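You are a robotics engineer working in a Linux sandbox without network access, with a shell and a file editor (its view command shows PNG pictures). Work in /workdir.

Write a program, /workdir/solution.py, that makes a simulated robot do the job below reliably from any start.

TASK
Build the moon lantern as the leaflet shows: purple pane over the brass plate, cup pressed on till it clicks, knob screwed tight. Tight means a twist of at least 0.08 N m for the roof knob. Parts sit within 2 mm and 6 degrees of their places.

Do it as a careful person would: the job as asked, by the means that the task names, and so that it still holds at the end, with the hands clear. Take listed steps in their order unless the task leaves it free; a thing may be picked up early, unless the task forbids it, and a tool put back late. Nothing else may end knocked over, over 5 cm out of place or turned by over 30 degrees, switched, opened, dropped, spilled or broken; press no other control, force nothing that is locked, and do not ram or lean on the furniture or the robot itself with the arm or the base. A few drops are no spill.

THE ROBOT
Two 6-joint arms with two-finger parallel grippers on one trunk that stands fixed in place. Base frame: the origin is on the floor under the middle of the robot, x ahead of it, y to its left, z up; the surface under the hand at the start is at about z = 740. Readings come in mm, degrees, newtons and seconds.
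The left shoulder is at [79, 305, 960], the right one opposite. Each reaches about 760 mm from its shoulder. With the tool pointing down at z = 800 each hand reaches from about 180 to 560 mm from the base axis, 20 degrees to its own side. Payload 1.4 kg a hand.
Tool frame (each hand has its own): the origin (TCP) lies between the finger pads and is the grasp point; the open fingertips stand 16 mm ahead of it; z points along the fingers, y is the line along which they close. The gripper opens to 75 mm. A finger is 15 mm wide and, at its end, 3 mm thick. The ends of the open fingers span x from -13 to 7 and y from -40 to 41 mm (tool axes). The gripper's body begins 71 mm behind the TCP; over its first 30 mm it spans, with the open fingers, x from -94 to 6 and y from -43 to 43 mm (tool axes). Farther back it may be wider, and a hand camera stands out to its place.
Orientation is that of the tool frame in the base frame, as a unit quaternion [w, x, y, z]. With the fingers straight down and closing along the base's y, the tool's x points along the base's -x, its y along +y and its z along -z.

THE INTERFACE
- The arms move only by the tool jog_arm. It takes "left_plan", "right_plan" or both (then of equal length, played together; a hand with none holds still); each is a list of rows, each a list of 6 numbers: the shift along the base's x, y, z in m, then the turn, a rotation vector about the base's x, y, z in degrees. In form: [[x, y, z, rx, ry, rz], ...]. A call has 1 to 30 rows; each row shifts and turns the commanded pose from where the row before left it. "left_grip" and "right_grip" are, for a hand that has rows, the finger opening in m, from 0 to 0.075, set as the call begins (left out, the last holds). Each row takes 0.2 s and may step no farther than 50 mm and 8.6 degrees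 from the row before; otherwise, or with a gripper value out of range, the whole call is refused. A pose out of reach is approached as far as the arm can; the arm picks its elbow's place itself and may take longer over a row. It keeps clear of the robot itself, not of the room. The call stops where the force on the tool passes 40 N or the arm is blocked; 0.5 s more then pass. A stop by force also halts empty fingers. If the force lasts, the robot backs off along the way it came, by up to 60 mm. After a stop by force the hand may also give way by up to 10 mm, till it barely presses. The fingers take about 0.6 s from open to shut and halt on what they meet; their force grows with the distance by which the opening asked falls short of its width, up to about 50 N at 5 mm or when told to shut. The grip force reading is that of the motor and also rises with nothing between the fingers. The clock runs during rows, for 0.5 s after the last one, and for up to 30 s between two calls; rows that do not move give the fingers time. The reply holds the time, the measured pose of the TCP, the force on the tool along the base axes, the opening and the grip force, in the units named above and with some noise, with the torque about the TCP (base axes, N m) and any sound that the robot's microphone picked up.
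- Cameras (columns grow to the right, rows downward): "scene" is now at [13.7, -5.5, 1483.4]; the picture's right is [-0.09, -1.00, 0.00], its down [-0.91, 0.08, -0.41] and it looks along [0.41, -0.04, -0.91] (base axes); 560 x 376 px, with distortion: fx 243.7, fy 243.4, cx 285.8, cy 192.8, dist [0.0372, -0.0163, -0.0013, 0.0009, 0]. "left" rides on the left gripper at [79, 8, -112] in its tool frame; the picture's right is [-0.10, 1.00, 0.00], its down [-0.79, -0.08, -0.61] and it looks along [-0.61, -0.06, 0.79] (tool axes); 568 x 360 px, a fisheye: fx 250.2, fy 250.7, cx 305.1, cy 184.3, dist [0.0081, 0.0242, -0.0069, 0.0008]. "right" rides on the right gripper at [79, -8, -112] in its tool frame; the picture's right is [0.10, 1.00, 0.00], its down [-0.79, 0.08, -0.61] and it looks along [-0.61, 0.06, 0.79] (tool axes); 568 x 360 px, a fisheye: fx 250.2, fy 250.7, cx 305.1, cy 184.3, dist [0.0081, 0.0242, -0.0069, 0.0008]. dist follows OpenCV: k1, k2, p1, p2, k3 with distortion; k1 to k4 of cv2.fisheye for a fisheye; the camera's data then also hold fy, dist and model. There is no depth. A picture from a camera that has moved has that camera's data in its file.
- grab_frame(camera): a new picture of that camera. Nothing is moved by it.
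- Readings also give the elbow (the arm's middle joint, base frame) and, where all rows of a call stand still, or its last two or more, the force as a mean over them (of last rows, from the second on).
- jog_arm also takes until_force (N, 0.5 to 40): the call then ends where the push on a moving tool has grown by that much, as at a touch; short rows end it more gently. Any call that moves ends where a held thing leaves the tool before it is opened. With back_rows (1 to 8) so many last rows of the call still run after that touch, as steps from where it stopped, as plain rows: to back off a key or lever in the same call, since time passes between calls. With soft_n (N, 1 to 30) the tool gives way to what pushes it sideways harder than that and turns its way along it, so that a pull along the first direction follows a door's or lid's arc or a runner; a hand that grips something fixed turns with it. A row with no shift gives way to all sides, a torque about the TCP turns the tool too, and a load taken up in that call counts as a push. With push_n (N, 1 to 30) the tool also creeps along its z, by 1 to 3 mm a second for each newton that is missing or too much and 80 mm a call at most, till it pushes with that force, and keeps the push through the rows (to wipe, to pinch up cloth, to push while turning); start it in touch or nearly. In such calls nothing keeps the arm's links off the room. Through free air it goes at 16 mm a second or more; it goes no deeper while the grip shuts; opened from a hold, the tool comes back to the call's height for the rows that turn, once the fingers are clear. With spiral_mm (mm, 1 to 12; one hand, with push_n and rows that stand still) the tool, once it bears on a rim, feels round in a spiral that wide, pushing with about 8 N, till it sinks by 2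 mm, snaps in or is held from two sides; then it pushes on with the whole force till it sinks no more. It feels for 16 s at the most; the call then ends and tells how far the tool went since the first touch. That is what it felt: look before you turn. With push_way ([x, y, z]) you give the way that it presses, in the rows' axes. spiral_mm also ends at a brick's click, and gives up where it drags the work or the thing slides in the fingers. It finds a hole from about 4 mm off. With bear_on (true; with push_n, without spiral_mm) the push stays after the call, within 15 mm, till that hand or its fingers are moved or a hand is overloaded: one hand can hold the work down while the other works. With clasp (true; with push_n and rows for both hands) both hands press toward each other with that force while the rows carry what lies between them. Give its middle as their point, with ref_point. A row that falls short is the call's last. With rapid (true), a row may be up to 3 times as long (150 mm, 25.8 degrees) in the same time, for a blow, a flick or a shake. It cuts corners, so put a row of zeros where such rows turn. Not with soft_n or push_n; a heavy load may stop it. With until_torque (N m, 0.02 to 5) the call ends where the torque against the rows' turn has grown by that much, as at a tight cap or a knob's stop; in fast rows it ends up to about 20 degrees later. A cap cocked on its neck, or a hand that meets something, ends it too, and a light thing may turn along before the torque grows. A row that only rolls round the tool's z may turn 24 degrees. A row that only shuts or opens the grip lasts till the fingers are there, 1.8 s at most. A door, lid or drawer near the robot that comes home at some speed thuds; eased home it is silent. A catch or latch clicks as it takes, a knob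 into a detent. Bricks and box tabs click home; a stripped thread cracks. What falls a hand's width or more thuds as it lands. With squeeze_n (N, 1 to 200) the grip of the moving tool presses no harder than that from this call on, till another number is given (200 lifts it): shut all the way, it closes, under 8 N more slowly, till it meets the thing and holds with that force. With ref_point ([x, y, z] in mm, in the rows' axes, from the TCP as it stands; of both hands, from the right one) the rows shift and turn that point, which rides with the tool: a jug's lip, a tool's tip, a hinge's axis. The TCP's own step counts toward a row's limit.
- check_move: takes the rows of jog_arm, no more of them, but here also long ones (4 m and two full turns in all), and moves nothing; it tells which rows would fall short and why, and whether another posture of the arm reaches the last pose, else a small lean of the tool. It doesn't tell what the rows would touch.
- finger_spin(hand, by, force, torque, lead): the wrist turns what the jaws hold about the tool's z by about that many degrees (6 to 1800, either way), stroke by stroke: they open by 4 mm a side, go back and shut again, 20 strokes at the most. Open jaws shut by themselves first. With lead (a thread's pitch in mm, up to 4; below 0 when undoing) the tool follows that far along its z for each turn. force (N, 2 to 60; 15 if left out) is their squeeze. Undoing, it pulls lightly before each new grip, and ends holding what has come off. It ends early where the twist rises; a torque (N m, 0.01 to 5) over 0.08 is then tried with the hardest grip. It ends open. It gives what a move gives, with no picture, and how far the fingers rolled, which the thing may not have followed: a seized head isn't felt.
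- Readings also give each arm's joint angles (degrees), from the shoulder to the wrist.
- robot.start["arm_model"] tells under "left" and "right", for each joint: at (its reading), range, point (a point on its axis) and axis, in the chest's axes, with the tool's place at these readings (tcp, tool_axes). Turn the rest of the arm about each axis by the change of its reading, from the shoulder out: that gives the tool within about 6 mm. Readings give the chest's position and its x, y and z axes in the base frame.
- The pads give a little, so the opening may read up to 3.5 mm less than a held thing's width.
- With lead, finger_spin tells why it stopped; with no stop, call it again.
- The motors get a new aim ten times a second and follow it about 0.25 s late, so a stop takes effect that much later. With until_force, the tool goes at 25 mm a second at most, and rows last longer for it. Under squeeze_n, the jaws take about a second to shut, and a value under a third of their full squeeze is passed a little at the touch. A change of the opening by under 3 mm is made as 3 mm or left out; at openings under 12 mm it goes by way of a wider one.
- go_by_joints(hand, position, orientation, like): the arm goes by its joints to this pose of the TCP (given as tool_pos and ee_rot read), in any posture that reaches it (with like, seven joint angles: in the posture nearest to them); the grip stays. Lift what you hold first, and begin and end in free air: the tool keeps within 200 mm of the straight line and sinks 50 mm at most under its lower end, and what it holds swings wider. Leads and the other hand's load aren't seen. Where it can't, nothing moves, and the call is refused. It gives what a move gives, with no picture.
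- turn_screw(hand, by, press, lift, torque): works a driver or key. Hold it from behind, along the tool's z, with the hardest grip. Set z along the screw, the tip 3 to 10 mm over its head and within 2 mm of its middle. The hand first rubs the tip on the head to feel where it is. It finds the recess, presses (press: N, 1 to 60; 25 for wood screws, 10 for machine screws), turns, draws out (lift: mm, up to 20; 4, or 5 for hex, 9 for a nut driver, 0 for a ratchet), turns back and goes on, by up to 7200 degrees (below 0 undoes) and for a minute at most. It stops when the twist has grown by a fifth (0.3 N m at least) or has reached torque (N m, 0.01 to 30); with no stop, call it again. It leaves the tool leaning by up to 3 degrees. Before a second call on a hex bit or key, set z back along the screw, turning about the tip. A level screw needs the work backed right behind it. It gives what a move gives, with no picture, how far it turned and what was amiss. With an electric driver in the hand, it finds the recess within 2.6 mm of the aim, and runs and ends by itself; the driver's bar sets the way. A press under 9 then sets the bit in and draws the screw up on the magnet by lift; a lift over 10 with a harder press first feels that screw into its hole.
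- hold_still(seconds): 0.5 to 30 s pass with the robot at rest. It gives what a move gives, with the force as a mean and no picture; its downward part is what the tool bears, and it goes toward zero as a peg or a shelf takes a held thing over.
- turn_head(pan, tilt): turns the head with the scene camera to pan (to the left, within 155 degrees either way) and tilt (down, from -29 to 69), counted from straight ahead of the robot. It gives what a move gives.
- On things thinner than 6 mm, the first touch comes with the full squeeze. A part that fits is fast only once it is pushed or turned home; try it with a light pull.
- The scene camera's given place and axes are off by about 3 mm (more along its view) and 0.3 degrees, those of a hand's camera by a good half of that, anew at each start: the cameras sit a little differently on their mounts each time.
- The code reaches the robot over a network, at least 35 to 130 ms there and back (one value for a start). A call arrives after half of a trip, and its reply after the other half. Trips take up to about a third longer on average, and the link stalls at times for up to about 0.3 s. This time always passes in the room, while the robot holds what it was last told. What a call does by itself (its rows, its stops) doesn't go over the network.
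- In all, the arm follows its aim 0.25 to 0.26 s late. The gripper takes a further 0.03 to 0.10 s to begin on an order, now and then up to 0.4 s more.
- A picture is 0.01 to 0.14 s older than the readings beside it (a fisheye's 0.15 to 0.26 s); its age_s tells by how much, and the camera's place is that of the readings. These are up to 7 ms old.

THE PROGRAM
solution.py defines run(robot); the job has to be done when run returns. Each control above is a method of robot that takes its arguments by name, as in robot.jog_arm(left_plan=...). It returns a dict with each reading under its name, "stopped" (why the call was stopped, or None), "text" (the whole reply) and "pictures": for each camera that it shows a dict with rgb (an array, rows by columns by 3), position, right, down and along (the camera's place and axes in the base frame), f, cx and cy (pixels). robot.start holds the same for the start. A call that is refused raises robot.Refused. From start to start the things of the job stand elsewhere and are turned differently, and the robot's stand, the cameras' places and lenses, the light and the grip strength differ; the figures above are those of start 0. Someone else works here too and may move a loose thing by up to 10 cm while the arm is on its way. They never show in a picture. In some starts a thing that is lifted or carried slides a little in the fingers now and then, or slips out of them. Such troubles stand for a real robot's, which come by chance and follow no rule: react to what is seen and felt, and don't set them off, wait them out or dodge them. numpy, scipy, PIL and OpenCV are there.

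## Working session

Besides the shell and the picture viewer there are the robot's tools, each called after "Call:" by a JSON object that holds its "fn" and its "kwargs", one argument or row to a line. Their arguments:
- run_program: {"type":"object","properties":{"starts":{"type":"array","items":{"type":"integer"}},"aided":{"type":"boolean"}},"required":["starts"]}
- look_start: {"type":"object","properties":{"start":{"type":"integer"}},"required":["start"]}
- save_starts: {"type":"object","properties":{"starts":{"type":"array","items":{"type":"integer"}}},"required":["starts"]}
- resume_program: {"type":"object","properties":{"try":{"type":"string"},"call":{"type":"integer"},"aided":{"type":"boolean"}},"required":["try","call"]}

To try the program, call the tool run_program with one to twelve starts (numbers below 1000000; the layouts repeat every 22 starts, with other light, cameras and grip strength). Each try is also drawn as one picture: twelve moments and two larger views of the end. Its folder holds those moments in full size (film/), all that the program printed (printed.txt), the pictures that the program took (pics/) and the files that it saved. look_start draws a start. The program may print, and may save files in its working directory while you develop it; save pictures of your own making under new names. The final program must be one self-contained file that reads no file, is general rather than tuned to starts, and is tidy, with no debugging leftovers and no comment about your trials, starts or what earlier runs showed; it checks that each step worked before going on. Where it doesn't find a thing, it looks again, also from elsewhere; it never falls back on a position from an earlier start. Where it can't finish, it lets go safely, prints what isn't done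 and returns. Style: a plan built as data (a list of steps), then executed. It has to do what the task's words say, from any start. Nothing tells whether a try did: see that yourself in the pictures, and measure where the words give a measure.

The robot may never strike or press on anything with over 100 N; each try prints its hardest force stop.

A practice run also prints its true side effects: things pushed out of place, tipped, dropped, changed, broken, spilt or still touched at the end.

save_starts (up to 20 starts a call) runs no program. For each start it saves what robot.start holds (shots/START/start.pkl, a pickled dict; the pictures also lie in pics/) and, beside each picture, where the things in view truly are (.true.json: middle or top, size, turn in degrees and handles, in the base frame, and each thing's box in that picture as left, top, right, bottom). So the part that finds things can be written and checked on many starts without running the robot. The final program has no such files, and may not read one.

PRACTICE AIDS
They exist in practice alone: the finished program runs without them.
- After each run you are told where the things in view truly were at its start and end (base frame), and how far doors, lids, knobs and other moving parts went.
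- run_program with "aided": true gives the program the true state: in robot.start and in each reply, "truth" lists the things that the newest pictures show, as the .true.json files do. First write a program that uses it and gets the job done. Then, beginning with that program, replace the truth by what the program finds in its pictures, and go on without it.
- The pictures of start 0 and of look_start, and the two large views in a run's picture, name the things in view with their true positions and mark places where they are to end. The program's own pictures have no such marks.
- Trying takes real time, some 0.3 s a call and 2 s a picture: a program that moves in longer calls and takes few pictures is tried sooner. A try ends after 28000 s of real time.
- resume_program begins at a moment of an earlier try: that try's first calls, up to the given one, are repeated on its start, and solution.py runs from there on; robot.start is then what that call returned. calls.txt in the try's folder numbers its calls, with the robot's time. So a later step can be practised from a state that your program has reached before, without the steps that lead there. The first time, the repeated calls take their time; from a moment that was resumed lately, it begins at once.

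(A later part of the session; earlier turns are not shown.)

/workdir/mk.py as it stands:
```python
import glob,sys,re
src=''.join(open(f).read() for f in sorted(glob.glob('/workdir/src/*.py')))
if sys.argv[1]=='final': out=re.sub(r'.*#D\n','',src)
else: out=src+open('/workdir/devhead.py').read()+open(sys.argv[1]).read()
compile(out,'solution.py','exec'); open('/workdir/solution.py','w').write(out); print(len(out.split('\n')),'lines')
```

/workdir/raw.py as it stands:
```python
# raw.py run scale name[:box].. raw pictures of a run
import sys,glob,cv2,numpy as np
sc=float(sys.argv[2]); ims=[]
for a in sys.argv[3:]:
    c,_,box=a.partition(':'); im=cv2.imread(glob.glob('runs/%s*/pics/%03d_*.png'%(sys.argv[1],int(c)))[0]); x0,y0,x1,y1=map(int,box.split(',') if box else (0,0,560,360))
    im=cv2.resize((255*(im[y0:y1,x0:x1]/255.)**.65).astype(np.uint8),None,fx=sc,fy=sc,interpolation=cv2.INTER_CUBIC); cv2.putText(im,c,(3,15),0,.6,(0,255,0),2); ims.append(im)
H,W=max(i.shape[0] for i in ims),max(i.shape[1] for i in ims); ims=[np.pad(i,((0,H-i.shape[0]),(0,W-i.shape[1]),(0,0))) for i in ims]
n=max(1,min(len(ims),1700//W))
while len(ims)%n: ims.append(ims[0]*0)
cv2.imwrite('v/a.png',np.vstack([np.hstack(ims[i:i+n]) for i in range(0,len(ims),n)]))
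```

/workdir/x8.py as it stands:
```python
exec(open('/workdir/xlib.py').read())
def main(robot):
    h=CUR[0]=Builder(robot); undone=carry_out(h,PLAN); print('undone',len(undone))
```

View /workdir/v/a.png

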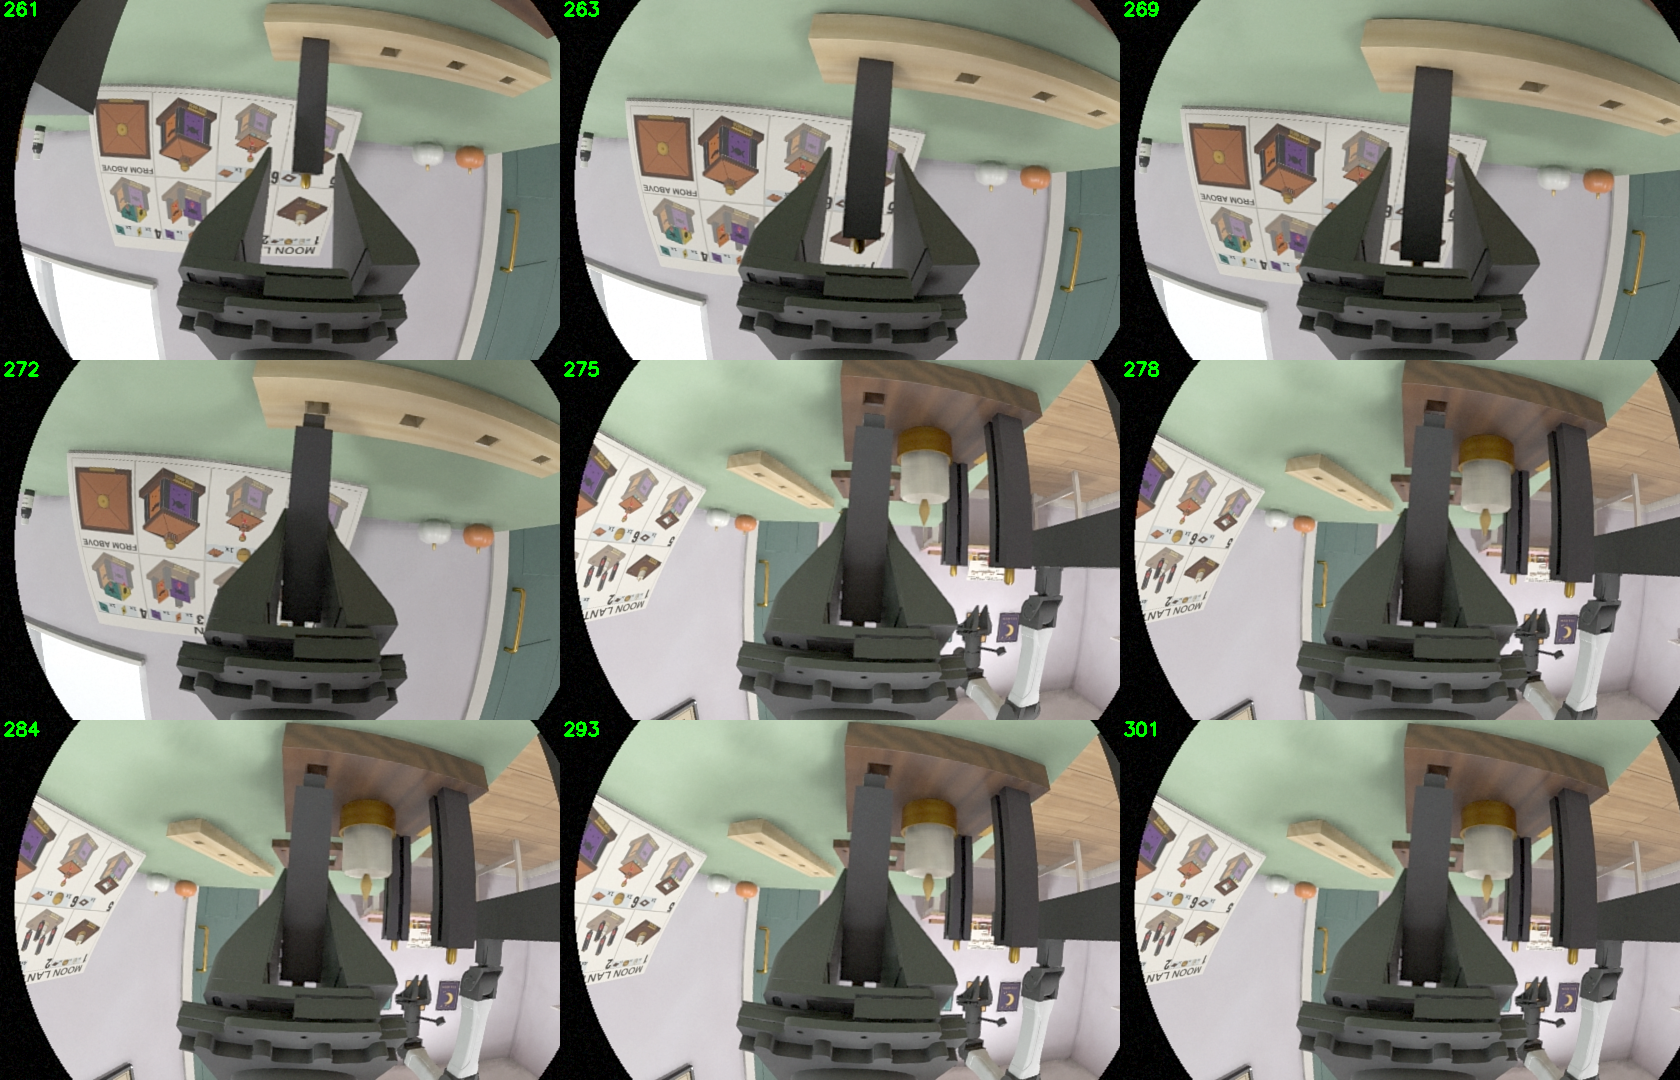

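```bash
cd /workdir && B=270,10,370,100; python raw.py 045_start148 2.8 272:$B 275:$B 278:$B 284:$B 293:$B 301:$B 309:$B 319:$B 326:$B 333:$B 338:$B 346:$B 352:$B 359:$B 371:$B 380:$B 385:$B 393:$B 401:$B 410:$B 413:$B 428:$B 430:$B 437:$B 440:$B 449:$B 455:$B 457:$B 464:$B 468:$B
```

```text
(no output)
```

View /workdir/v/a.png

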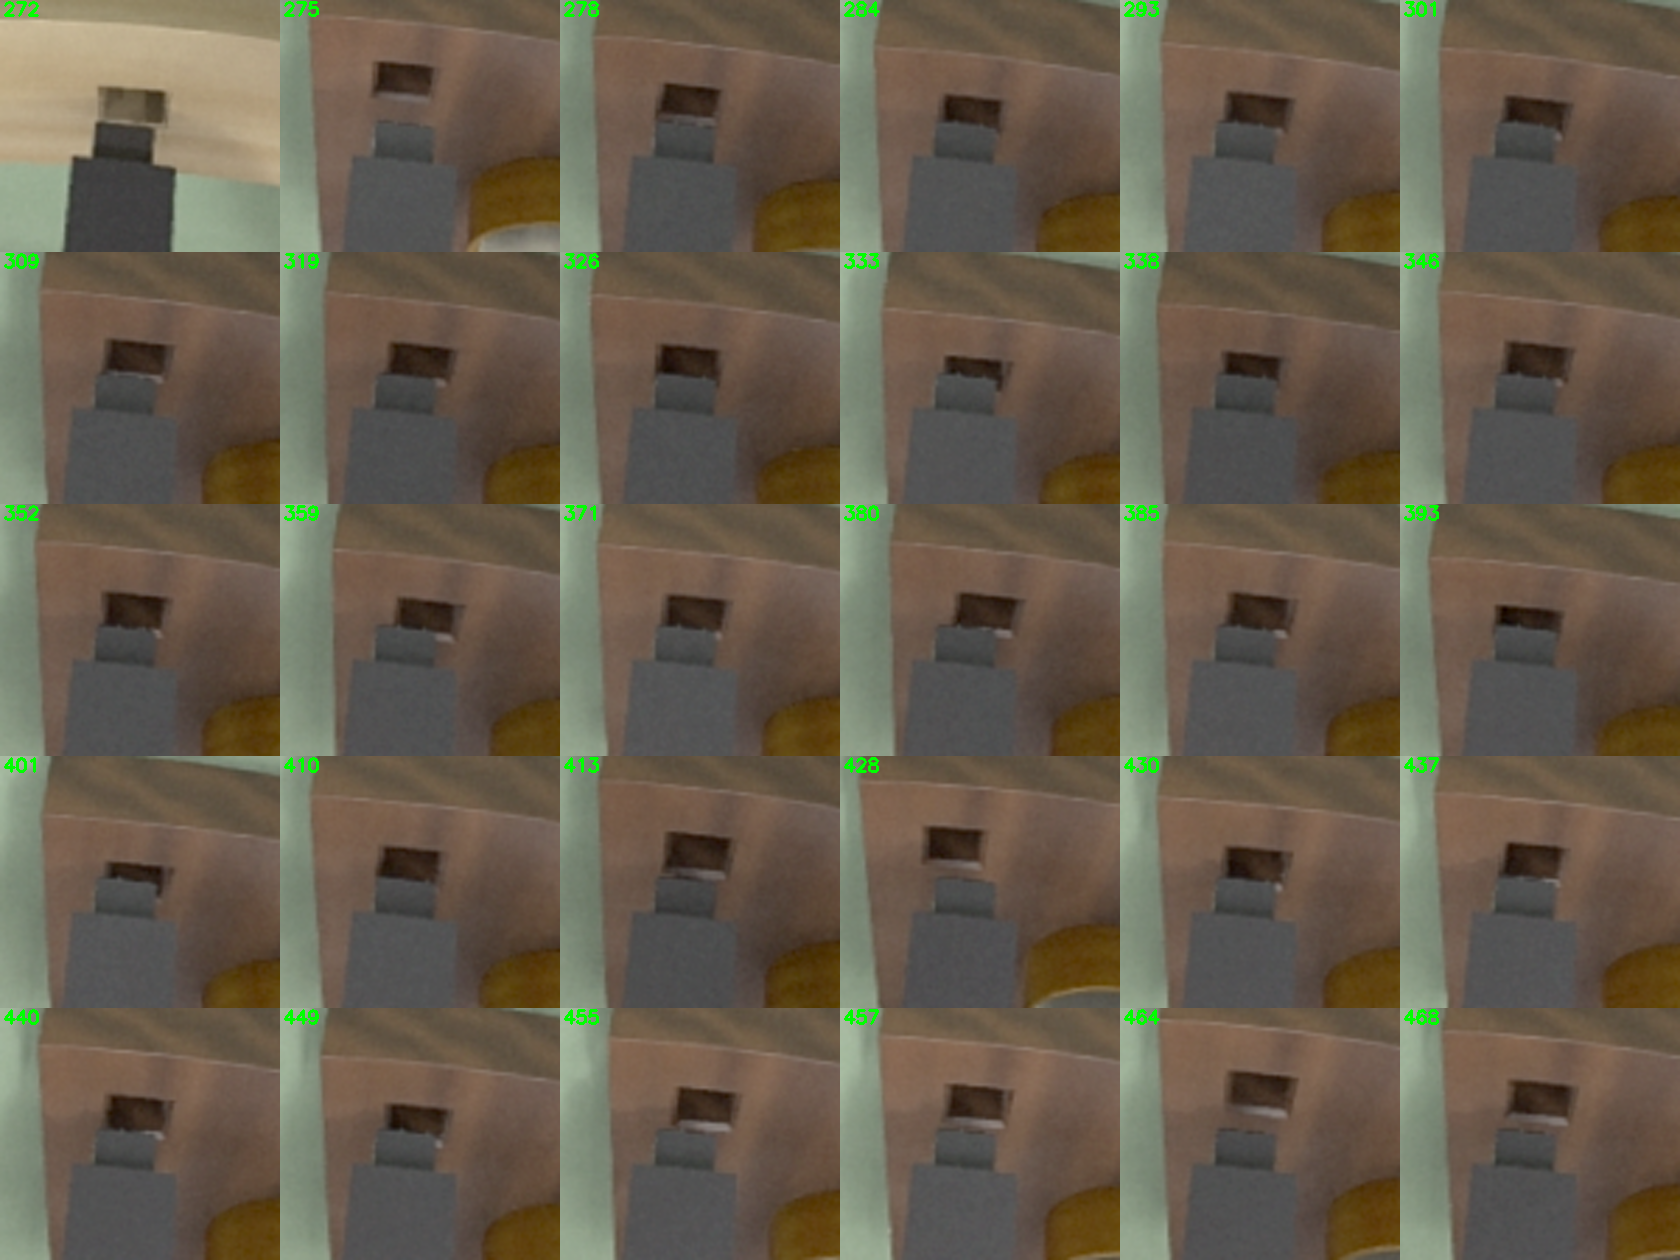

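```bash
cd /workdir && python mk.py x8.py
```

```text
2546 lines
```

Call:
{"fn": "run_program", "kwargs": {
  "starts": [148,146],
  "aided": true
}}

```text
start 148: the program ran to its end; ended at 1907 s after 778 calls; force stops 0; side effects: none; picture: runs/048_start148/film.png
truly, at the start (base frame, mm): lantern base middle [551.0, -71.0, 754.0], turned -56.0 degrees; battery candle middle [322.0, 241.0, 771.0], turned -77.0 degrees; grooved post middle [571.0, 254.0, 809.0], turned -78.0 degrees; grooved post middle [583.0, 195.0, 809.0], turned 12.0 degrees; grooved post middle [596.0, 136.0, 809.0], turned -78.0 degrees; grooved post middle [608.0, 77.0, 809.0], turned 12.0 degrees; lantern pane middle [477.0, -412.0, 797.0], turned -115.0 degrees; lantern pane middle [376.0, -364.0, 797.0], turned -115.0 degrees; lantern pane middle [528.0, -436.0, 797.0], turned -115.0 degrees; lantern pane middle [427.0, -388.0, 797.0], turned -115.0 degrees; lantern crown middle [447.0, 163.0, 746.0], turned -94.0 degrees; lantern roof middle [494.0, -234.0, 773.0], turned -2.0 degrees; candle cup middle [388.0, -145.0, 750.0], turned -40.0 degrees; roof knob middle [538.0, 349.0, 754.0], turned -33.0 degrees; pane holder middle [454.0, -401.0, 752.0], turned -115.0 degrees; post holder middle [590.0, 165.0, 750.0], turned -78.0 degrees
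truly, at the end (base frame, mm): lantern base middle [383.0, -32.0, 754.0], turned -117.0 degrees; grooved post middle [363.0, 28.0, 811.0], turned -117.0 degrees; grooved post middle [322.0, -52.0, 811.0], turned -27.0 degrees; grooved post middle [443.0, -12.0, 811.0], turned 153.0 degrees; lantern pane middle [343.0, -12.0, 811.0], turned -117.0 degrees; lantern pane middle [403.0, 8.0, 811.0], turned 153.0 degrees; lantern crown middle [383.0, -32.0, 868.0], turned -117.0 degrees; lantern roof middle [383.0, -32.0, 899.0], turned 62.0 degrees; roof knob middle [383.0, -32.0, 940.0], turned 133.0 degrees; pane holder middle [454.0, -401.0, 752.0], turned -115.0 degrees
undone 0

start 146: the program ran to its end; ended at 1387 s after 530 calls; force stops 0; side effects: none; picture: runs/048_start146/film.png
truly, at the start (base frame, mm): lantern base middle [356.0, 50.0, 754.0], turned 91.0 degrees; battery candle middle [654.0, 278.0, 771.0], turned 174.0 degrees; grooved post middle [479.0, 351.0, 809.0], turned -97.0 degrees; grooved post middle [471.0, 291.0, 809.0], turned -7.0 degrees; grooved post middle [463.0, 232.0, 809.0], turned -97.0 degrees; grooved post middle [456.0, 172.0, 809.0], turned -7.0 degrees; lantern pane middle [499.0, -276.0, 797.0], turned -92.0 degrees; lantern pane middle [387.0, -273.0, 797.0], turned -92.0 degrees; lantern pane middle [555.0, -278.0, 797.0], turned -92.0 degrees; lantern pane middle [443.0, -275.0, 797.0], turned -92.0 degrees; lantern crown middle [341.0, 288.0, 746.0], turned -86.0 degrees; lantern roof middle [472.0, -127.0, 773.0], turned -94.0 degrees; candle cup middle [490.0, 72.0, 750.0], turned -111.0 degrees; roof knob middle [474.0, 513.0, 754.0], turned 123.0 degrees; pane holder middle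 [473.0, -275.0, 752.0], turned -92.0 degrees; post holder middle [467.0, 262.0, 750.0], turned -97.0 degrees
truly, at the end (base frame, mm): lantern base middle [359.0, 51.0, 754.0], turned 83.0 degrees; grooved post middle [320.0, 101.0, 811.0], turned -97.0 degrees; grooved post middle [308.0, 12.0, 811.0], turned -7.0 degrees; grooved post middle [409.0, 89.0, 811.0], turned 173.0 degrees; lantern pane middle [365.0, 95.0, 811.0], turned 172.0 degrees; lantern pane middle [314.0, 57.0, 811.0], turned -98.0 degrees; lantern crown middle [359.0, 51.0, 868.0], turned -98.0 degrees; lantern roof middle [359.0, 51.0, 899.0], turned -9.0 degrees; roof knob middle [359.0, 51.0, 940.0], turned 128.0 degrees
undone 0
```

```bash
cd /workdir; grep -n "MARK\|TROUBLE\|SHIFTED\|SAG\|PLAN\|SITE\|NUDGE" runs/048_start148/notes.txt | cut -c1-170; grep -c BLOCKED runs/048_start148/notes.txt runs/048_start146/notes.txt; grep BLOCKED runs/048_start148/notes.txt | cut -c1-100
```

```text
8:[15] ==== MARK look over the table cpu 15
9:[15] PLAN cup 2.34 right 20.0
27:[40] ==== MARK press the cup on cpu 19
28:[40] SITE 338.7 33.57 [390.0,-30.0,740.0] -100.96
38:[58] ==== MARK bring the base within reach cpu 27
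39:[58] PLAN candle 1.28 left 10.0
61:[86] ==== MARK set the candle in cpu 29
62:[86] PLAN post 1 1.97 left 20.0
88:[120] ==== MARK raise post 1 of 4 cpu 34
89:[120] PLAN post 2 4.15 left 30.0
110:[149] ==== MARK raise post 2 of 4 cpu 39
111:[149] PLAN post 3 3.88 left 40.0
139:[186] ==== MARK raise post 3 of 4 cpu 43
140:[186] PLAN post 4 inf None None
141:[186] NUDGE post rack 5.19 [19.6,-4.1,0.0,-0.0,0.0,-11.9]
150:[207] PLAN post 4 6.65 right 50.0
289:[356] ==== MARK raise post 4 of 4 cpu 58
290:[356] PLAN purple 1.72 right 10.0
328:[400] ==== MARK slide the purple pane in cpu 63
329:[400] PLAN orange 1.66 right 10.0
361:[438] ==== MARK slide the orange pane in cpu 67
362:[438] PLAN yellow 2.14 right 20.0
394:[476] ==== MARK slide the yellow pane in cpu 72
395:[476] PLAN teal 2.27 right 20.0
397:[478]      SHIFTED teal 0.4 0.95
422:[509] ==== MARK slide the teal pane in cpu 75
423:[509] PLAN crown 2.49 left 20.0
448:[540] ==== MARK put the crown on cpu 79
449:[540] PLAN roof 2.2 right 20.0
473:[572] ==== MARK put the roof on cpu 83
481:[579] PLAN knob inf None None
500:[605] PLAN knob 2.81 left 60.0
519:[631] ==== MARK put the knob on cpu 112
566:[777] ==== MARK screw the knob tight cpu 126
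568:[778] ==== MARK take the hands away cpu 126
runs/048_start148/notes.txt:14
runs/048_start146/notes.txt:0
[174]    BLOCKED 0.0 0.0 post(438,0,811/169/2)
[233]    BLOCKED 0.0 0.0 post(421,-88,823/79/3)
[241]    BLOCKED 0.0 0.0 post(422,-89,823/79/3)
[252]    BLOCKED 1.5 0.0 post(422,-90,823/79/3)
[260]    BLOCKED -1.5 0.0 post(422,-86,823/79/4)
[268]    BLOCKED 0.0 1.2 post(423,-88,823/79/4)
[276]    BLOCKED 0.0 -1.2 post(421,-87,823/79/4)
[286]    BLOCKED 3.0 0.0 post(421,-90,823/80/4)
[296]    BLOCKED -3.0 0.0 post(422,-84,822/79/4)
[306]    BLOCKED 1.5 1.2 post(422,-89,823/79/5)
[318]    BLOCKED -1.5 -1.2 post(421,-85,822/79/5)
[328]    BLOCKED -1.5 1.2 post(424,-85,822/79/5)
[336]    BLOCKED 1.5 -1.2 post(421,-87,823/80/5)
[344]    BLOCKED 4.5 0.0 post(421,-90,823/79/5)
```

```bash
cd /workdir && sed -n 150,200p runs/048_start148/notes.txt | cut -c1-170; sed -n 272,289p runs/048_start148/notes.txt | cut -c1-170; ls runs/048_start148/st | grep '^p2[0-6]' | tr '\n' ' '; cat show.py
```

```text
[207] PLAN post 4 6.65 right 50.0
[207] travel left [130.0,560.0,1000.0] 2 0
[208] travel right [549.0,54.0,862.0] 2 0
[211] pick post 4 [6.0,4.1,4.1]
[216]   at [-1.0,0.1,-0.6]
[218]   width 19.1
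[220] travel right [424.0,-87.0,853.0] 2 0
[224]     line [[-0.8,0.8]] [5.8]
[225]     line [[0.6,1.7]] [5.8]
[226]     line [[-1.1,2.6]] [5.2]
[227]     line [[0.4,-0.4]] [5.0]
[228]     line [[0.7,-0.1]] [5.1]
[229]      dip [[0.5,0.4]] [-2.3]
[230]      dip [[0.5,0.3]] [-2.5]
[231]    press 4 [-0.6,1.7,9.0,1.2,0.5,-0.1] base(385,-34,754/-100/0) post(421,-88,823/79/3)
[232]    press 4 [-0.6,1.9,8.9,1.3,0.5,-0.1] base(385,-34,754/-100/0) post(421,-88,823/79/3)
[233]    press 8 [-1.2,1.5,8.3,1.1,0.7,-0.2] base(385,-34,754/-100/0) post(421,-88,823/79/3)
[233]    BLOCKED 0.0 0.0 post(421,-88,823/79/3)
[235]     line [[-0.9,-0.9]] [5.7]
[236]     line [[-0.7,-0.3]] [5.5]
[237]      dip [[-0.3,0.2]] [-2.5]
[238]      dip [[-0.0,0.3]] [-2.6]
[239]    press 4 [-0.8,1.7,9.0,1.2,0.3,0.1] base(385,-34,754/-100/0) post(422,-89,823/79/3)
[240]    press 4 [-1.0,1.7,9.0,1.2,0.3,0.1] base(385,-34,754/-100/0) post(422,-89,823/79/3)
[241]    press 8 [-1.5,1.8,8.0,1.2,0.6,-0.0] base(385,-34,754/-100/0) post(422,-89,823/79/3)
[241]    BLOCKED 0.0 0.0 post(422,-89,823/79/3)
[243]     line [[-1.5,1.4]] [7.0]
[244]     line [[-1.2,1.6]] [7.0]
[245]     line [[1.1,-0.1]] [5.9]
[246]     line [[-0.5,0.2]] [4.8]
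[247]     line [[-0.5,-0.0]] [4.7]
[248]      dip [[-0.0,0.3]] [-2.1]
[249]      dip [[0.7,0.6]] [-2.4]
[250]    press 4 [-2.5,1.4,9.0,1.2,0.4,0.1] base(385,-34,754/-100/0) post(422,-90,823/79/3)
[251]    press 4 [-2.9,1.0,8.9,1.1,0.4,0.1] base(385,-34,754/-100/0) post(422,-90,823/79/3)
[252]    press 8 [-2.4,1.9,8.2,1.1,0.7,0.2] base(385,-34,754/-100/0) post(422,-90,823/79/3)
[252]    BLOCKED 1.5 0.0 post(422,-90,823/79/3)
[254]     line [[1.1,1.2]] [3.3]
[255]     line [[0.6,0.3]] [3.2]
[256]      dip [[-0.1,-0.7]] [-2.6]
[257]      dip [[0.5,-0.3]] [-2.7]
[258]    press 4 [1.2,1.3,8.6,1.1,0.2,0.2] base(385,-34,754/-100/0) post(422,-86,823/79/4)
[259]    press 4 [0.5,0.8,8.7,1.2,0.2,0.0] base(385,-34,754/-100/0) post(422,-86,823/79/4)
[260]    press 8 [0.5,1.2,7.8,1.1,0.5,0.0] base(385,-34,754/-100/0) post(422,-86,823/79/4)
[260]    BLOCKED -1.5 0.0 post(422,-86,823/79/4)
[262]     line [[-0.8,-0.2]] [4.5]
[263]     line [[-0.5,0.4]] [4.5]
[264]      dip [[-1.2,-0.2]] [-2.3]
[265]      dip [[-0.1,0.4]] [-2.3]
[266]    press 4 [-1.5,0.4,8.9,1.1,0.4,-0.1] base(385,-34,754/-100/0) post(423,-88,823/79/4)
[267]    press 4 [-0.6,1.2,8.8,1.1,0.4,0.0] base(385,-34,754/-100/0) post(423,-88,823/79/4)
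[339]     line [[0.3,0.8]] [5.2]
[340]      dip [[0.4,0.9]] [-2.2]
[341]      dip [[0.0,0.1]] [-2.4]
[342]    press 4 [-4.9,1.5,9.2,1.1,0.4,0.2] base(385,-34,754/-100/0) post(420,-90,823/79/5)
[343]    press 4 [-4.3,2.0,9.2,1.0,0.4,0.3] base(385,-34,754/-100/0) post(420,-90,823/79/5)
[344]    press 8 [-5.0,2.2,7.9,1.1,0.7,0.2] base(385,-34,754/-100/0) post(421,-90,823/79/5)
[344]    BLOCKED 4.5 0.0 post(421,-90,823/79/5)
[346]     line [[-0.4,-0.8]] [4.4]
[347]     line [[-0.0,-0.0]] [4.5]
[348]      dip [[0.7,0.7]] [-2.8]
[349]      dip [[2.5,0.1]] [-4.8]
[350]    press 4 [4.4,1.8,6.4,1.2,0.5,0.1] base(385,-34,754/-100/0) post(423,-81,820/79/5)
[351]    press 4 [3.8,1.9,2.4,1.3,0.6,0.2] base(385,-34,754/-101/0) post(423,-82,816/80/5)
[352]    press 8 [3.4,2.2,-1.1,1.2,0.8,0.2] base(385,-34,754/-101/0) post(423,-82,813/80/5)
[356]    confirm post 4 0.88
[356]    error [0.0,0.1,0.0,0.0,-0.0,0.0]
[356]    after base(385,-34,754/-101/0)
[356] ==== MARK raise post 4 of 4 cpu 58
p205.pkl p207.pkl p211.pkl p213.pkl p215.pkl p217.pkl p220.pkl p223.pkl p225.pkl p228.pkl p236.pkl p244.pkl p247.pkl p255.pkl p263.pkl # show.py run scale call[:x0,y0,x1,y1] ...   (refits from the saved state; call prefixed with r = raw)
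from dev import *
sc=float(sys.argv[2]); ims=[]
for a in sys.argv[3:]:
    run=sys.argv[1]
    if '/' in a: run,a=a.split('/')
    c,_,box=a.partition(':'); h,cam=snap(run,c.lstrip('r'))
    if c[0]=='r': im=cv2.resize((255*(h.eyes.sight(cam).picture.rgb/255.)**.75).astype(np.uint8),None,fx=sc,fy=sc,interpolation=cv2.INTER_CUBIC)
    else: S=h.eyes.look(cam,420 if cam!='scene' else 1e4); im=overlay(S,s=sc,matches=S.matches)
    x0,y0,x1,y1=(int(float(v)*sc) for v in (box.split(',') if box else (0,0,560,360))); im=np.ascontiguousarray(im[y0:y1,x0:x1]); cv2.putText(im,a.split(':')[0],(3,15),0,.6,(0,255,0),2); ims.append(im)
H,W=max(i.shape[0] for i in ims),max(i.shape[1] for i in ims); ims=[np.pad(i,((0,H-i.shape[0]),(0,W-i.shape[1]),(0,0))) for i in ims]
n=max(1,min(len(ims),1600//W))
while len(ims)%n: ims.append(ims[0]*0)
save('a',np.vstack([np.hstack(ims[i:i+n]) for i in range(0,len(ims),n)]))
```

```bash
cd /workdir && cat src/e_belief.py
```

```text
# ---------------------------------------------------------------- what is where

ARM_ERRORS = {  # mean and standard deviation: of the joints' errors, of the shoulder's place and of the camera's
    "offset": (0, np.radians([0.4, 0.5, 0.5, 2.2, 2.2, 2.2])),
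    "flex": (np.radians([0.4, 0, 0.5, 0.75]), np.radians([0.25] * 4)),
    "drift": (0, np.radians([0.12] * 3 + [0.16] * 3)),
    "jitter": (0, np.radians([0.04] * 3 + [0.07] * 3)),
    "shoulder": (spread(0, 0, -2, 0, -0.8, 0), spread(3, 3, 3, 0.15, 0.35, 0)),
    "mount": (0, spread(1.2, 1.2, 2.4, 0.17, 0.17, 0.17)),
}
BACKLASH = np.array([0.6, 0, 0, 0, 0.33, 0.13])  # the share of a small lead of its command by which a reading runs ahead
NAMES = (*RESTS, *POSTS, *PANES, "jaws")
ON_TABLE = spread(0, 0, 0.15, 0.05, 0.05, 0)


class Belief:
    """A Kalman filter over the arms' errors, the cameras' errors and the poses of all things."""

    def __init__(self, arms):
        self.arms, self.block, means, sizes = arms, {}, [], []
        blocks = {(hand, key): error for hand in HANDS for key, error in ARM_ERRORS.items()}
        blocks.update({name: (0, np.zeros(6)) for name in NAMES}, scene=(0, spread(3, 3, 5, 0.3, 0.3, 0.3)))
        for key, (mean, size) in blocks.items():
            self.block[key] = slice(len(sizes), len(sizes) + len(size))
            means += list(mean + 0 * size)
            sizes += list(size)
        self.x, self.sizes = np.array(means), np.array(sizes)
        carry = np.eye(len(sizes))
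        for hand, arm in arms.items():  # the joints' errors turn a tool far more than they shift it
            carry[self.block[hand, "shoulder"], self.block[hand, "offset"]][:3] = -arm.chain.jacobian(arm.q)[:3]
        self.cov = carry * self.sizes ** 2 @ carry.T
        self.local, self.holder, self.parent, self.seat = {}, {}, {}, {}
        self.head = None

    # ---- arms and cameras

    def joint_errors(self, hand, q):
        """The matrix that turns the state into the differences between true and read joint angles."""
        points, axes, tool = self.arms[hand].chain.links(q)
        rows = np.zeros((6, len(self.x)))
        for key in ("offset", "drift", "jitter"):
            rows[:, self.block[hand, key]] = np.eye(6)
        levers = np.cross(axes[1:5], points[1:5] - apply(tool, [-40, 0, -90]))[:, 2]
        rows[1:5, self.block[hand, "flex"]] = np.diag(levers / [400, 400, 150, 150])
        return rows

    def posture(self, hand):
        """The true joint angles."""
        arm = self.arms[hand]
        return arm.q + BACKLASH * (arm.q - arm.aim).clip(-0.009, 0.009) + self.joint_errors(hand, arm.q) @ self.x

    def reading_for(self, hand, true):
        errors = self.joint_errors(hand, true - self.x[self.block[hand, "offset"]]) @ self.x
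        return true - errors + self.x[self.block[hand, "jitter"]]

    def footing(self, hand):
        """How a whole arm lies off its given place."""
        origin = self.arms[hand].chain.origin
        return shift(*origin) @ twist(self.x[self.block[hand, "shoulder"]]) @ shift(*-origin)

    def links(self, hand, true):
        """Where the joints' points, their axes and the tool truly are in true postures."""
        (points, axes, tool), footing = self.arms[hand].chain.links(true), self.footing(hand)
        return apply(footing, points), axes @ footing[:3, :3].T, footing @ tool

    def tool(self, hand, rate=False):
        """The true pose of a tool; with rate, also how it twists with the state."""
        points, axes, tool = self.links(hand, self.posture(hand))
        if not rate:
            return tool
        change = np.vstack([np.cross(points, axes).T, axes.T]) @ self.joint_errors(hand, self.arms[hand].q)
        change[:, self.block[hand, "shoulder"]] = adjoint(shift(*points[0]))
        return tool, change

    def solve(self, hand, tool):
        """The true joint angles for true tool poses, and how many degrees they keep from the limits."""
        chain = self.arms[hand].chain
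        true, room = chain.solve(inv(self.footing(hand)) @ tool)
        return true, np.minimum(room + 1, chain.room(true - self.x[self.block[hand, "offset"]]))

    def arm_touched(self, hand):
        """A touch takes up the play in the joints, and bends the arm."""
        block = self.block[hand, "jitter"]
        self.cov[block, block] += np.diag(np.radians([0.2, 0.15, 0.15, 0.25, 0.25, 0.2]) ** 2)

    def arm_moved(self, hand, by):
        """Errors that belong to one posture fade as the arm leaves it."""
        jitter = 0.95 * np.exp(-np.abs(by) / 0.01 - norm(by) / 0.05)
        for key, kept in (("drift", np.full(6, np.exp(-norm(by) / 0.8))), ("jitter", jitter)):
            block = self.block[hand, key]
            self.x[block] *= kept
            self.cov[block] *= kept[:, None]
            self.cov[:, block] *= kept
            self.cov[block, block] += np.diag(self.sizes[block] ** 2 * (1 - kept ** 2))

    def frame(self, key, local, hand):
        """The pose of something fixed to a hand or to the room, and how it twists with the state."""
        place, change = self.tool(hand, rate=True) if hand else (np.eye(4), np.zeros((6, len(self.x))))
        place = place @ local @ twist(self.x[self.block[key]])
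        change[:, self.block[key]] += adjoint(place)
        return place, change

    def camera(self, name):
        if name == "scene":
            return self.frame("scene", self.head, None)
        return self.frame((name, "mount"), self.arms[name].mount, name)

    # ---- things

    def thing(self, name):
        return self.frame(name, self.local[name], self.holder.get(name))

    def pose(self, name):
        hand = self.holder.get(name)
        return (self.tool(hand) if hand else np.eye(4)) @ self.local[name] @ twist(self.x[self.block[name]])

    def middle(self, name):
        return apply(self.pose(name), shape_of(name).middle)

    def bodies(self, skip=()):
        return [(self.pose(name), shape_of(name)) for name in self.local if name not in skip]

    def children(self, name):
        return [child for child in NAMES if self.parent.get(child) == name]

    def family(self, name):
        return [name] + [member for child in self.children(name) for member in self.family(child)]

    def root(self, name):
        return self.root(self.parent[name]) if name in self.parent else name

    def assign(self, name, local, change, noise):
        """Gives a thing a new pose, whose error is change times the state's error, plus noise. Its contents go along."""
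        block = self.block[name]
        self.local[name], self.x[block] = local, 0
        rows = change @ self.cov
        own = rows @ change.T + noise
        self.cov[block], self.cov[:, block] = rows, rows.T
        self.cov[block, block] = own
        for child in self.children(name):
            self.join(child, name, *self.seat[child])

    @staticmethod
    def noise(place, sizes, about):
        carry = adjoint(inv(place) @ about) * sizes
        return carry @ carry.T

    def put(self, name, place, sizes):
        """A thing stands alone on the table."""
        self.holder.pop(name, None)
        self.parent.pop(name, None)
        about = shift(*apply(place, shape_of(name).middle)[:2], TABLE)
        self.assign(name, place, np.zeros((6, len(self.x))), self.noise(place, sizes + ON_TABLE, about))

    def join(self, name, parent, offset, sizes):
        """A thing sits in another one."""
        self.holder.pop(name, None)
        self.parent[name], self.seat[name] = parent, (offset, sizes)
        if parent in self.holder:
            self.holder[name] = self.holder[parent]
        if parent in self.local:
            change = np.zeros((6, len(self.x)))
            change[:, self.block[parent]] = adjoint(inv(offset))
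            self.assign(name, self.local[parent] @ twist(self.x[self.block[parent]]) @ offset, change, np.diag(sizes ** 2))

    def take(self, name, hand, grasp):
        """The fingers close: they centre and square the thing, and leave the rest of its pose as it was."""
        (place, change), (tool, tool_change) = self.thing(name), self.tool(hand, rate=True)
        free = np.array([1, 0, 1, 0, 1, 0])
        local = inv(grasp @ twist(free * untwist(inv(grasp) @ inv(place) @ tool)))
        change = adjoint(inv(local)) @ (free[:, None] * (adjoint(inv(tool)) @ (change - tool_change)))
        self.parent.pop(name, None)
        self.holder[name] = hand
        self.assign(name, local, change, self.noise(local, spread(0.7, 0.2, 0.7, 0.4, 1.0, 0.4), np.eye(4)))

    def set_down(self, name, place):
        """A held thing comes to rest on the table, in this pose or nearly."""
        about = shift(*apply(place, shape_of(name).middle)[:2], TABLE)
        level = np.array([1, 1, 0, 0, 0, 1])[:, None] * (adjoint(inv(about)) @ self.thing(name)[1])
        self.holder.pop(name)
        self.assign(name, place, adjoint(inv(place) @ about) @ level, self.noise(place, spread(3, 3, 0, 0, 0, 3) + ON_TABLE, about))

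    def relabel(self, name, by):
        """The same thing in the same spot, with its frame turned to another of its like sides."""
        change = np.zeros((6, len(self.x)))
        change[:, self.block[name]] = adjoint(inv(by))
        for child in self.children(name):
            self.seat[child] = (inv(by) @ self.seat[child][0], self.seat[child][1])
        self.assign(name, self.local[name] @ twist(self.x[self.block[name]]) @ by, change, 0)

    def forget(self, name):
        """A thing, and all that sits in it, is no longer known to be anywhere."""
        for member in self.family(name):
            self.local.pop(member, None)
            self.holder.pop(member, None)
        self.parent.pop(name, None)

    def loosen(self, name, sizes):
        """A thing, and all that sits in it, may have moved: on the table, or in the fingers."""
        hand = self.holder.get(name)
        about = self.tool(hand) if hand else shift(*self.middle(name)[:2], TABLE)
        if name in self.parent:
            about = self.pose(name)
        carry = np.zeros((len(self.x), 6))
        for member in self.family(name):
            carry[self.block[member]] = adjoint(inv(self.pose(member)) @ about) * sizes
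        self.cov += carry @ carry.T

    def lower(self, name, by):
        """A held thing, with all that sits in it, has slid down in the fingers, and has perhaps turned there."""
        tool = self.tool(self.holder[name])
        for member in self.family(name):
            self.local[member] = inv(tool) @ shift(z=-by) @ tool @ self.local[member]
        self.loosen(name, spread(1, 0.2, 1.5, 1, 2, 0.5))

    def copy(self):
        return [part.copy() for part in (self.x, self.cov, self.local, self.holder, self.parent, self.seat)]

    def restore(self, saved):
        self.x, self.cov, self.local, self.holder, self.parent, self.seat = (part.copy() for part in saved)

    def hand_bodies(self, hand, tool=None):
        arm = self.arms[hand]
        tool = self.tool(hand) if tool is None else tool
        return [(tool @ shift(y=side * arm.width / 2), shape) for side, shape in FINGERS] + [(tool, PALM)]

    def arm_bodies(self, hand):
        arm = self.arms[hand]
        points, axes, _ = self.links(hand, self.posture(hand))
        bodies = self.hand_bodies(hand) + [(self.tool(hand) @ arm.mount, CAMERA)]
        for start, end in (points[1:3], points[2:4]):
            way = unit(end - start)
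            bodies.append((pose(np.c_[np.cross(axes[1], way), axes[1], way], start), LINK))
        return bodies


# ---------------------------------------------------------------- fitting things to pictures

class Sight:
    """Fits the belief to one picture."""

    def __init__(self, belief, picture):
        self.belief, self.picture, self.seen, self.matches = belief, picture, {}, {}
        self.random = np.random.default_rng(0)

    def relative(self, names):
        """Each thing's pose as the camera sees it, and how these twist with the state."""
        eye, eye_change = self.belief.camera(self.picture.camera)
        things = [self.belief.thing(name) for name in names]
        return ([inv(eye) @ place for place, _ in things],
                np.vstack([adjoint(inv(place)) @ (change - eye_change) for place, change in things]))

    def robot_bodies(self):
        bodies = [(np.eye(4), STAND, 6.0)]
        for hand in HANDS * ("jaws" not in self.belief.local):
            own = hand == self.picture.camera
            bodies += [(p, s, 2.0 if own else 6.0) for p, s in (self.belief.hand_bodies if own else self.belief.arm_bodies)(hand)]
        return bodies

    def outlines(self, names):
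        belief = self.belief
        back = inv(belief.camera(self.picture.camera)[0])
        places = {name: back @ belief.pose(name) for name in belief.local}
        robot = [(back @ place, shape, margin) for place, shape, margin in self.robot_bodies()]
        outlines = {}
        for name in names:
            shape = shape_of(name)
            if self.picture.shows(apply(places[name], shape.points[::7])).any():
                others = [(place, shape_of(n), -0.3 if belief.root(n) == belief.root(name) else 1.0)
                          for n, place in places.items() if n != name]
                outline = Outline(self.picture, shape, places[name], robot + others)
                if outline.rim.sum() >= 8:
                    outlines[name] = outline
        return outlines

    def search(self, outlines):
        """Tries poses as widely as they are in doubt, and moves the belief to the one that matches best."""
        belief, picture = self.belief, self.picture
        places, change = self.relative(list(outlines))
        values, vectors = np.linalg.eigh(change @ belief.cov @ change.T)
        vectors, sizes = vectors[:, values > 1e-10], np.sqrt(values[values > 1e-10])
        probes, moves = [], []
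        for k, (outline, place) in enumerate(zip(outlines.values(), places)):
            pixels, rate = outline.pixels(picture, place)
            probes.append(outline.probes(pixels))
            moves.append(rate @ (vectors * sizes)[6 * k:6 * k + 6])
        chosen = self.random.permutation(sum(map(len, moves)))[:160]
        spots, channels, weights = (np.concatenate(column)[chosen] for column in zip(*probes))
        moves = np.concatenate(moves)[chosen]
        _, reach, modes = np.linalg.svd(moves.reshape(2 * len(chosen), -1), full_matrices=False)
        reach /= np.sqrt(len(chosen))
        modes, reach = modes[reach > 0.4][:7], reach[reach > 0.4][:7]
        if not len(reach):
            return
        moves = (moves @ modes.T).reshape(-1, len(reach))
        stages = ((2.5, int(np.clip(40 * reach[0] ** 2, 300, 2500)), 9.0), (2.5, 300, 3.0), (2.5, 200, 1.5),
                  (0.8, 300, 1.2), (0.8, 200, 0.6))
        best = np.zeros((1, len(reach)))
        for blur, count, step in stages[0 if reach[0] > 1.5 else 3:]:
            width = np.minimum(1.2, step / reach) if step < 9 else 1.2
            trials = best[self.random.integers(len(best), size=count)] + width * self.random.normal(size=(count, len(reach)))
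            trials = np.vstack([best, trials])
            at = spots + (trials @ moves.T).reshape(len(trials), -1, 1, 2)
            score = (picture.stack(blur)[picture.flat_index(channels, at)] * weights).sum((1, 2)) / len(chosen)
            best = trials[np.argsort(0.004 * (trials ** 2).sum(1) - score)[:8]]
        belief.x += belief.cov @ change.T @ (vectors / sizes) @ (modes.T @ best[0])

    def measure(self, outline, place, reach):
        """The normal equations that the edges near an outline give for a twist of the thing, and how well it matches."""
        pixels, rate = outline.pixels(self.picture, place)
        offset, contrast = self.picture.edges_near(pixels, outline.normals, reach)
        rows = (rate * outline.normals[..., None]).sum(1)
        sigma = np.hypot(0.3, 0.2 / outline.pixel_mm)
        clear = contrast ** 2 / (contrast ** 2 + 0.04 ** 2)
        weight = clear * (0.5 + 0.5 * outline.rim) / (1 + (offset / (sigma * reach)) ** 2) ** 1.5
        weight *= min(1, 40 / len(pixels)) / sigma ** 2
        spots, channels, signs = outline.probes(pixels)
        tint = self.picture.colour.ravel()[self.picture.flat_index(channels[:, 1:], spots[:, 1:])]
        inside = signs[:, 1:] > 0
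        met = clear * np.exp(-0.5 * (offset / (2.2 * sigma)) ** 2)
        match = np.sqrt(np.average(met, weights=0.15 + outline.rim) * min(1, 0.15 + tint[inside].sum() / max(inside.sum(), 1)))
        normal, middle = rows.T @ (rows * weight[:, None]), outline.points.mean(0)
        pixel, view = outline.pixel_mm.mean(), middle - inv(place)[:3, 3]
        lever = np.sqrt(((outline.points - middle) ** 2).sum(1).mean())
        bias, coarse = np.hypot(0.12, 0.3 * pixel), max(1, pixel / 0.8) ** 1.5  # blur and shadows falsify depth and tilt most
        depth, roll = coarse * 0.5 * pixel * norm(view) / lever, 0.6 * bias / lever
        axes = np.linalg.svd(view[None])[2].T
        carry = adjoint(pose(axes, middle)) * [np.hypot(bias, depth), bias, bias, roll, coarse * roll, coarse * roll]
        damp = inv(np.eye(6) + normal @ carry @ carry.T)
        return damp @ normal, damp @ rows.T @ (weight * offset), match

    def fit(self, names, least=0.6, guessed=False):
        """Fits the things together and keeps what the well matched ones tell. Gives each seen thing's match."""
        belief, before = self.belief, self.belief.x.copy()
        outlines = self.outlines(names)
        if outlines:
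            self.search(outlines)
            outlines = self.outlines(names)
        if not outlines:
            belief.x = before
            return {}
        if guessed:  # a place guessed from this very picture says nothing about the camera
            belief.loosen(names[0], spread(40, 40, 0, 0, 0, 0))
        size = 6 * len(outlines)
        for reach in (4, 4, 3, 3, 2, 2, 1.5, 1.5):
            places, change = self.relative(list(outlines))
            information, pull, matches = np.zeros((size, size)), np.zeros(size), {}
            for k, (name, outline) in enumerate(outlines.items()):
                block = slice(6 * k, 6 * k + 6)
                normal, gradient, matches[name] = self.measure(outline, places[k], reach)
                if matches[name] > (least if reach < 2 else least / 2):
                    information[block, block], pull[block] = normal, gradient
            gain = belief.cov @ change.T @ inv(np.eye(size) + information @ change @ belief.cov @ change.T)
            belief.x = before + gain @ (pull + information @ change @ (belief.x - before))
        belief.cov -= gain @ information @ change @ belief.cov
        belief.cov = (belief.cov + belief.cov.T) / 2
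        self.seen.update(outlines)
        return matches

    def agreement(self, name, matches=None):
        """How well a thing and its contents match, taken together; None if too little of them is in view."""
        matches = self.matches if matches is None else matches
        family = [member for member in self.belief.family(name) if member in matches]
        if any(self.seen[member].share > 0.25 for member in family):
            return np.average([matches[member] for member in family], weights=[self.seen[member].rim.sum() for member in family])

    def sag(self, name):
        """How far a thing has plainly slid down in the fingers of this camera's hand, or zero.

        Most of its edges run the way that it slides, so only those count that do not."""
        belief, picture, drops = self.belief, self.picture, np.arange(-4, 15.1, 0.5)
        back, place = inv(belief.camera(picture.camera)[0]), belief.pose(name)
        bodies = [(back @ finger, shape, -0.5) for finger, shape in belief.hand_bodies(picture.camera)]
        bodies += [(back @ belief.pose(child), shape_of(child), 0) for child in belief.children(name)]
        outline = Outline(picture, shape_of(name), back @ shift(z=-3) @ place, bodies)
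        pixels = np.array([picture.project(apply(back @ shift(z=-drop) @ place, outline.points)) for drop in drops])
        telling = np.minimum(np.abs(((pixels[10] - pixels[8]) * outline.normals).sum(1)), 1) ** 2
        if telling.sum() < 3:
            return 0.0
        spots, channels, weights = outline.probes(pixels[0])
        values = picture.stack(0.8)[picture.flat_index(channels, spots + (pixels - pixels[0])[:, :, None])] * weights
        scores = np.array([values.sum(2) @ telling / telling.sum(), values[..., 0] @ telling / (weights[:, 0] @ telling)])
        gains, edge_gains = scores - scores[:, np.abs(drops) <= 1].max(1, keepdims=True)
        plain = (drops >= 2.5) & (gains - 0.01 * drops > 0.07) & (edge_gains > 0.05)
        return drops[np.where(plain, gains - 0.004 * drops, 0).argmax()] * plain.any()

    def fit_jaws(self):
        """The wide open fingers tell how a hand's camera sits on its mount."""
        self.belief.holder["jaws"] = self.picture.camera
        self.belief.assign("jaws", np.eye(4), np.zeros((6, len(self.belief.x))), 0)
        self.fit(["jaws"], 0.3)
        self.belief.forget("jaws")

    def tint(self, colour, points, skip):
        """How much of a colour those of the points show that are in view, and how many these are."""
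        belief, picture = self.belief, self.picture
        eye = belief.camera(picture.camera)[0]
        bodies = self.robot_bodies() + [(place, shape, 1.0) for place, shape in belief.bodies(skip)]
        points = apply(inv(eye), points)[~hidden(eye[:3, 3], points, bodies)]
        pixels = picture.project(points[picture.shows(points)])
        if not len(pixels):
            return 0.0, 0
        return float(picture.sample(picture.colour[list(COLOURS).index(colour)], pixels[None]).mean()), len(pixels)

    # ---- finding things anew

    def from_above(self, channel, height, skip=()):
        """A colour map laid flat at a height, on the table's grid, and where it is in plain view."""
        belief, picture = self.belief, self.picture
        eye = belief.camera(picture.camera)[0]
        points = np.dstack([*GRID, np.full(GRID[0].shape, TABLE + height)])
        seen = apply(inv(eye), points)
        cover = np.zeros(picture.rgb.shape[:2], np.uint8)
        for place, shape in belief.bodies(skip) + [body[:2] for body in self.robot_bodies()]:
            corners = apply(inv(eye) @ place, shape.points)
            corners = corners[unit(corners)[:, 2] > 0.2]
            if len(corners) > 2:
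                cv2.fillConvexPoly(cover, cv2.convexHull(np.rint(picture.project(corners)).astype(np.int32)), 255)
        pixels = picture.project(seen)
        plain = picture.shows(seen) & (picture.sample(cv2.dilate(cover, np.ones((3, 3))), pixels) == 0)
        return picture.sample(picture.colour[channel], pixels) * plain, plain

    def guesses(self, name, region):
        """Lists of likely poses, one list for each place where the thing's colour lies amid bare table."""
        shape, found = shape_of(name), []
        for rest, yaws, height in RESTS[name]:
            skip = self.belief.family(name)
            (own, plain), (table, _) = (self.from_above(c, height, skip) for c in (shape.colours[0], 0))
            half = int(shape.radius / CELL) + 5
            for yaw in yaws:
                place = turn(z=yaw) @ shift(*-apply(rest, shape.middle)[:2]) @ rest
                inner = np.zeros((2 * half + 1,) * 2, np.float32)
                for corners in shape.corners:
                    cells = np.rint(16 * (apply(place, corners)[:, :2] / CELL + half)).astype(np.int32)
                    cv2.fillConvexPoly(inner, cv2.convexHull(cells), 1, shift=4)
                ring = cv2.dilate(inner, np.ones((7, 7))) - cv2.dilate(inner, np.ones((3, 3)))
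                inner, ring = inner / inner.sum(), ring / ring.sum()
                filled = cv2.filter2D(own * region, -1, inner - ring / 2)
                score = np.maximum(filled, 0) * (0.2 + cv2.filter2D(table + np.float32(0.4) * ~plain, -1, ring))
                found.append((score, place))
        for _ in range(3):
            peaks = [(score.max(), np.unravel_index(score.argmax(), score.shape), place) for score, place in found]
            peaks.sort(key=lambda peak: -peak[0])
            if peaks[0][0] < 0.1:
                return
            yield [shift(GRID[0][cell], GRID[1][cell], TABLE) @ place @ shift(y=aside) for value, cell, place in peaks[:12]
                   if value > (0.6 if shape.radius < 40 else 0.85) * peaks[0][0]
                   for aside in ((0, -100, 100) if name == "leaflet" else (0,))]  # a pale wall blurs the leaflet's ends
            for score, _ in found:
                score[around([axis[peaks[0][1]] for axis in GRID], shape.radius)] = 0

    def sort_panes(self):
        """Finds in which order the panes stand in their rack."""
        belief, face = self.belief, np.array([[x, 0, z] for x in range(-32, 33, 8) for z in range(40, 95, 6)])
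        slots = [belief.seat[pane] for pane in PANES]
        tints = [[self.tint(colour, apply(belief.pose(slot), face), [slot])[0] for slot in PANES] for colour in PANES]
        for pane, slot in zip(PANES, linear_sum_assignment(tints, maximize=True)[1]):
            belief.join(pane, "pane rack", *slots[slot])

    def find(self, name, region):
        """Looks for a thing, with all that sits in it, in a region of the table. Gives the match, or zero."""
        belief, saved, best = self.belief, self.belief.copy(), (0.6, None)
        before, radius = belief.pose(name) if name in belief.local else None, shape_of(name).radius
        doubt = 6 if radius < 150 else 20
        for places in self.guesses(name, region):
            for place in places:
                if before is not None and name in SYMMETRY:
                    turned_by = yaw_of(place) - yaw_of(before)
                    place = place @ turn(z=wrap(turned_by, SYMMETRY[name]) - turned_by)
                belief.restore(saved)
                belief.put(name, place, spread(doubt, doubt, 0, 0, 0, 12 if radius < 40 else 5))
                match = self.fit([name], 0.4, guessed=True).get(name, 0) * value_at(region, belief.middle(name))
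                if match > 0.45 and belief.children(name):
                    if name == "pane rack" and before is None:
                        self.sort_panes()
                    match = np.mean([match, *self.fit(belief.family(name)).values()])
                if match > best[0]:
                    best = (match, belief.copy())
            if best[0] > 0.8:
                break
        belief.restore(best[1] or saved)
        return best[0] if best[1] else 0.0

    def try_poses(self, name, places, doubt):
        """Fits a thing from each of these poses, moved to where it is. Gives the matches and the fitted poses."""
        belief, saved, middle, results = self.belief, self.belief.copy(), self.belief.middle(name), []
        for place in places:
            belief.put(name, shift(*(middle - apply(place, shape_of(name).middle))[:2]) @ place, spread(6, 6, 0, 0, 0, doubt))
            results.append((self.fit([name], 0.3, guessed=True).get(name, 0), belief.pose(name)))
            belief.restore(saved)
        return map(np.array, zip(*results))


CELL = 4.0
GRID = np.meshgrid(np.arange(100, 940, CELL), np.arange(-700, 760, CELL))


def around(point, radius):
    return np.hypot(GRID[0] - point[0], GRID[1] - point[1]) < radius


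def cells_of(points):
    return np.rint((points[..., :2] - [GRID[0][0, 0], GRID[1][0, 0]]) / CELL).astype(int)


def value_at(values, points):
    """What a map of the table holds under the points."""
    cells = cells_of(points)
    return values[cells[..., 1].clip(0, values.shape[0] - 1), cells[..., 0].clip(0, values.shape[1] - 1)]
```

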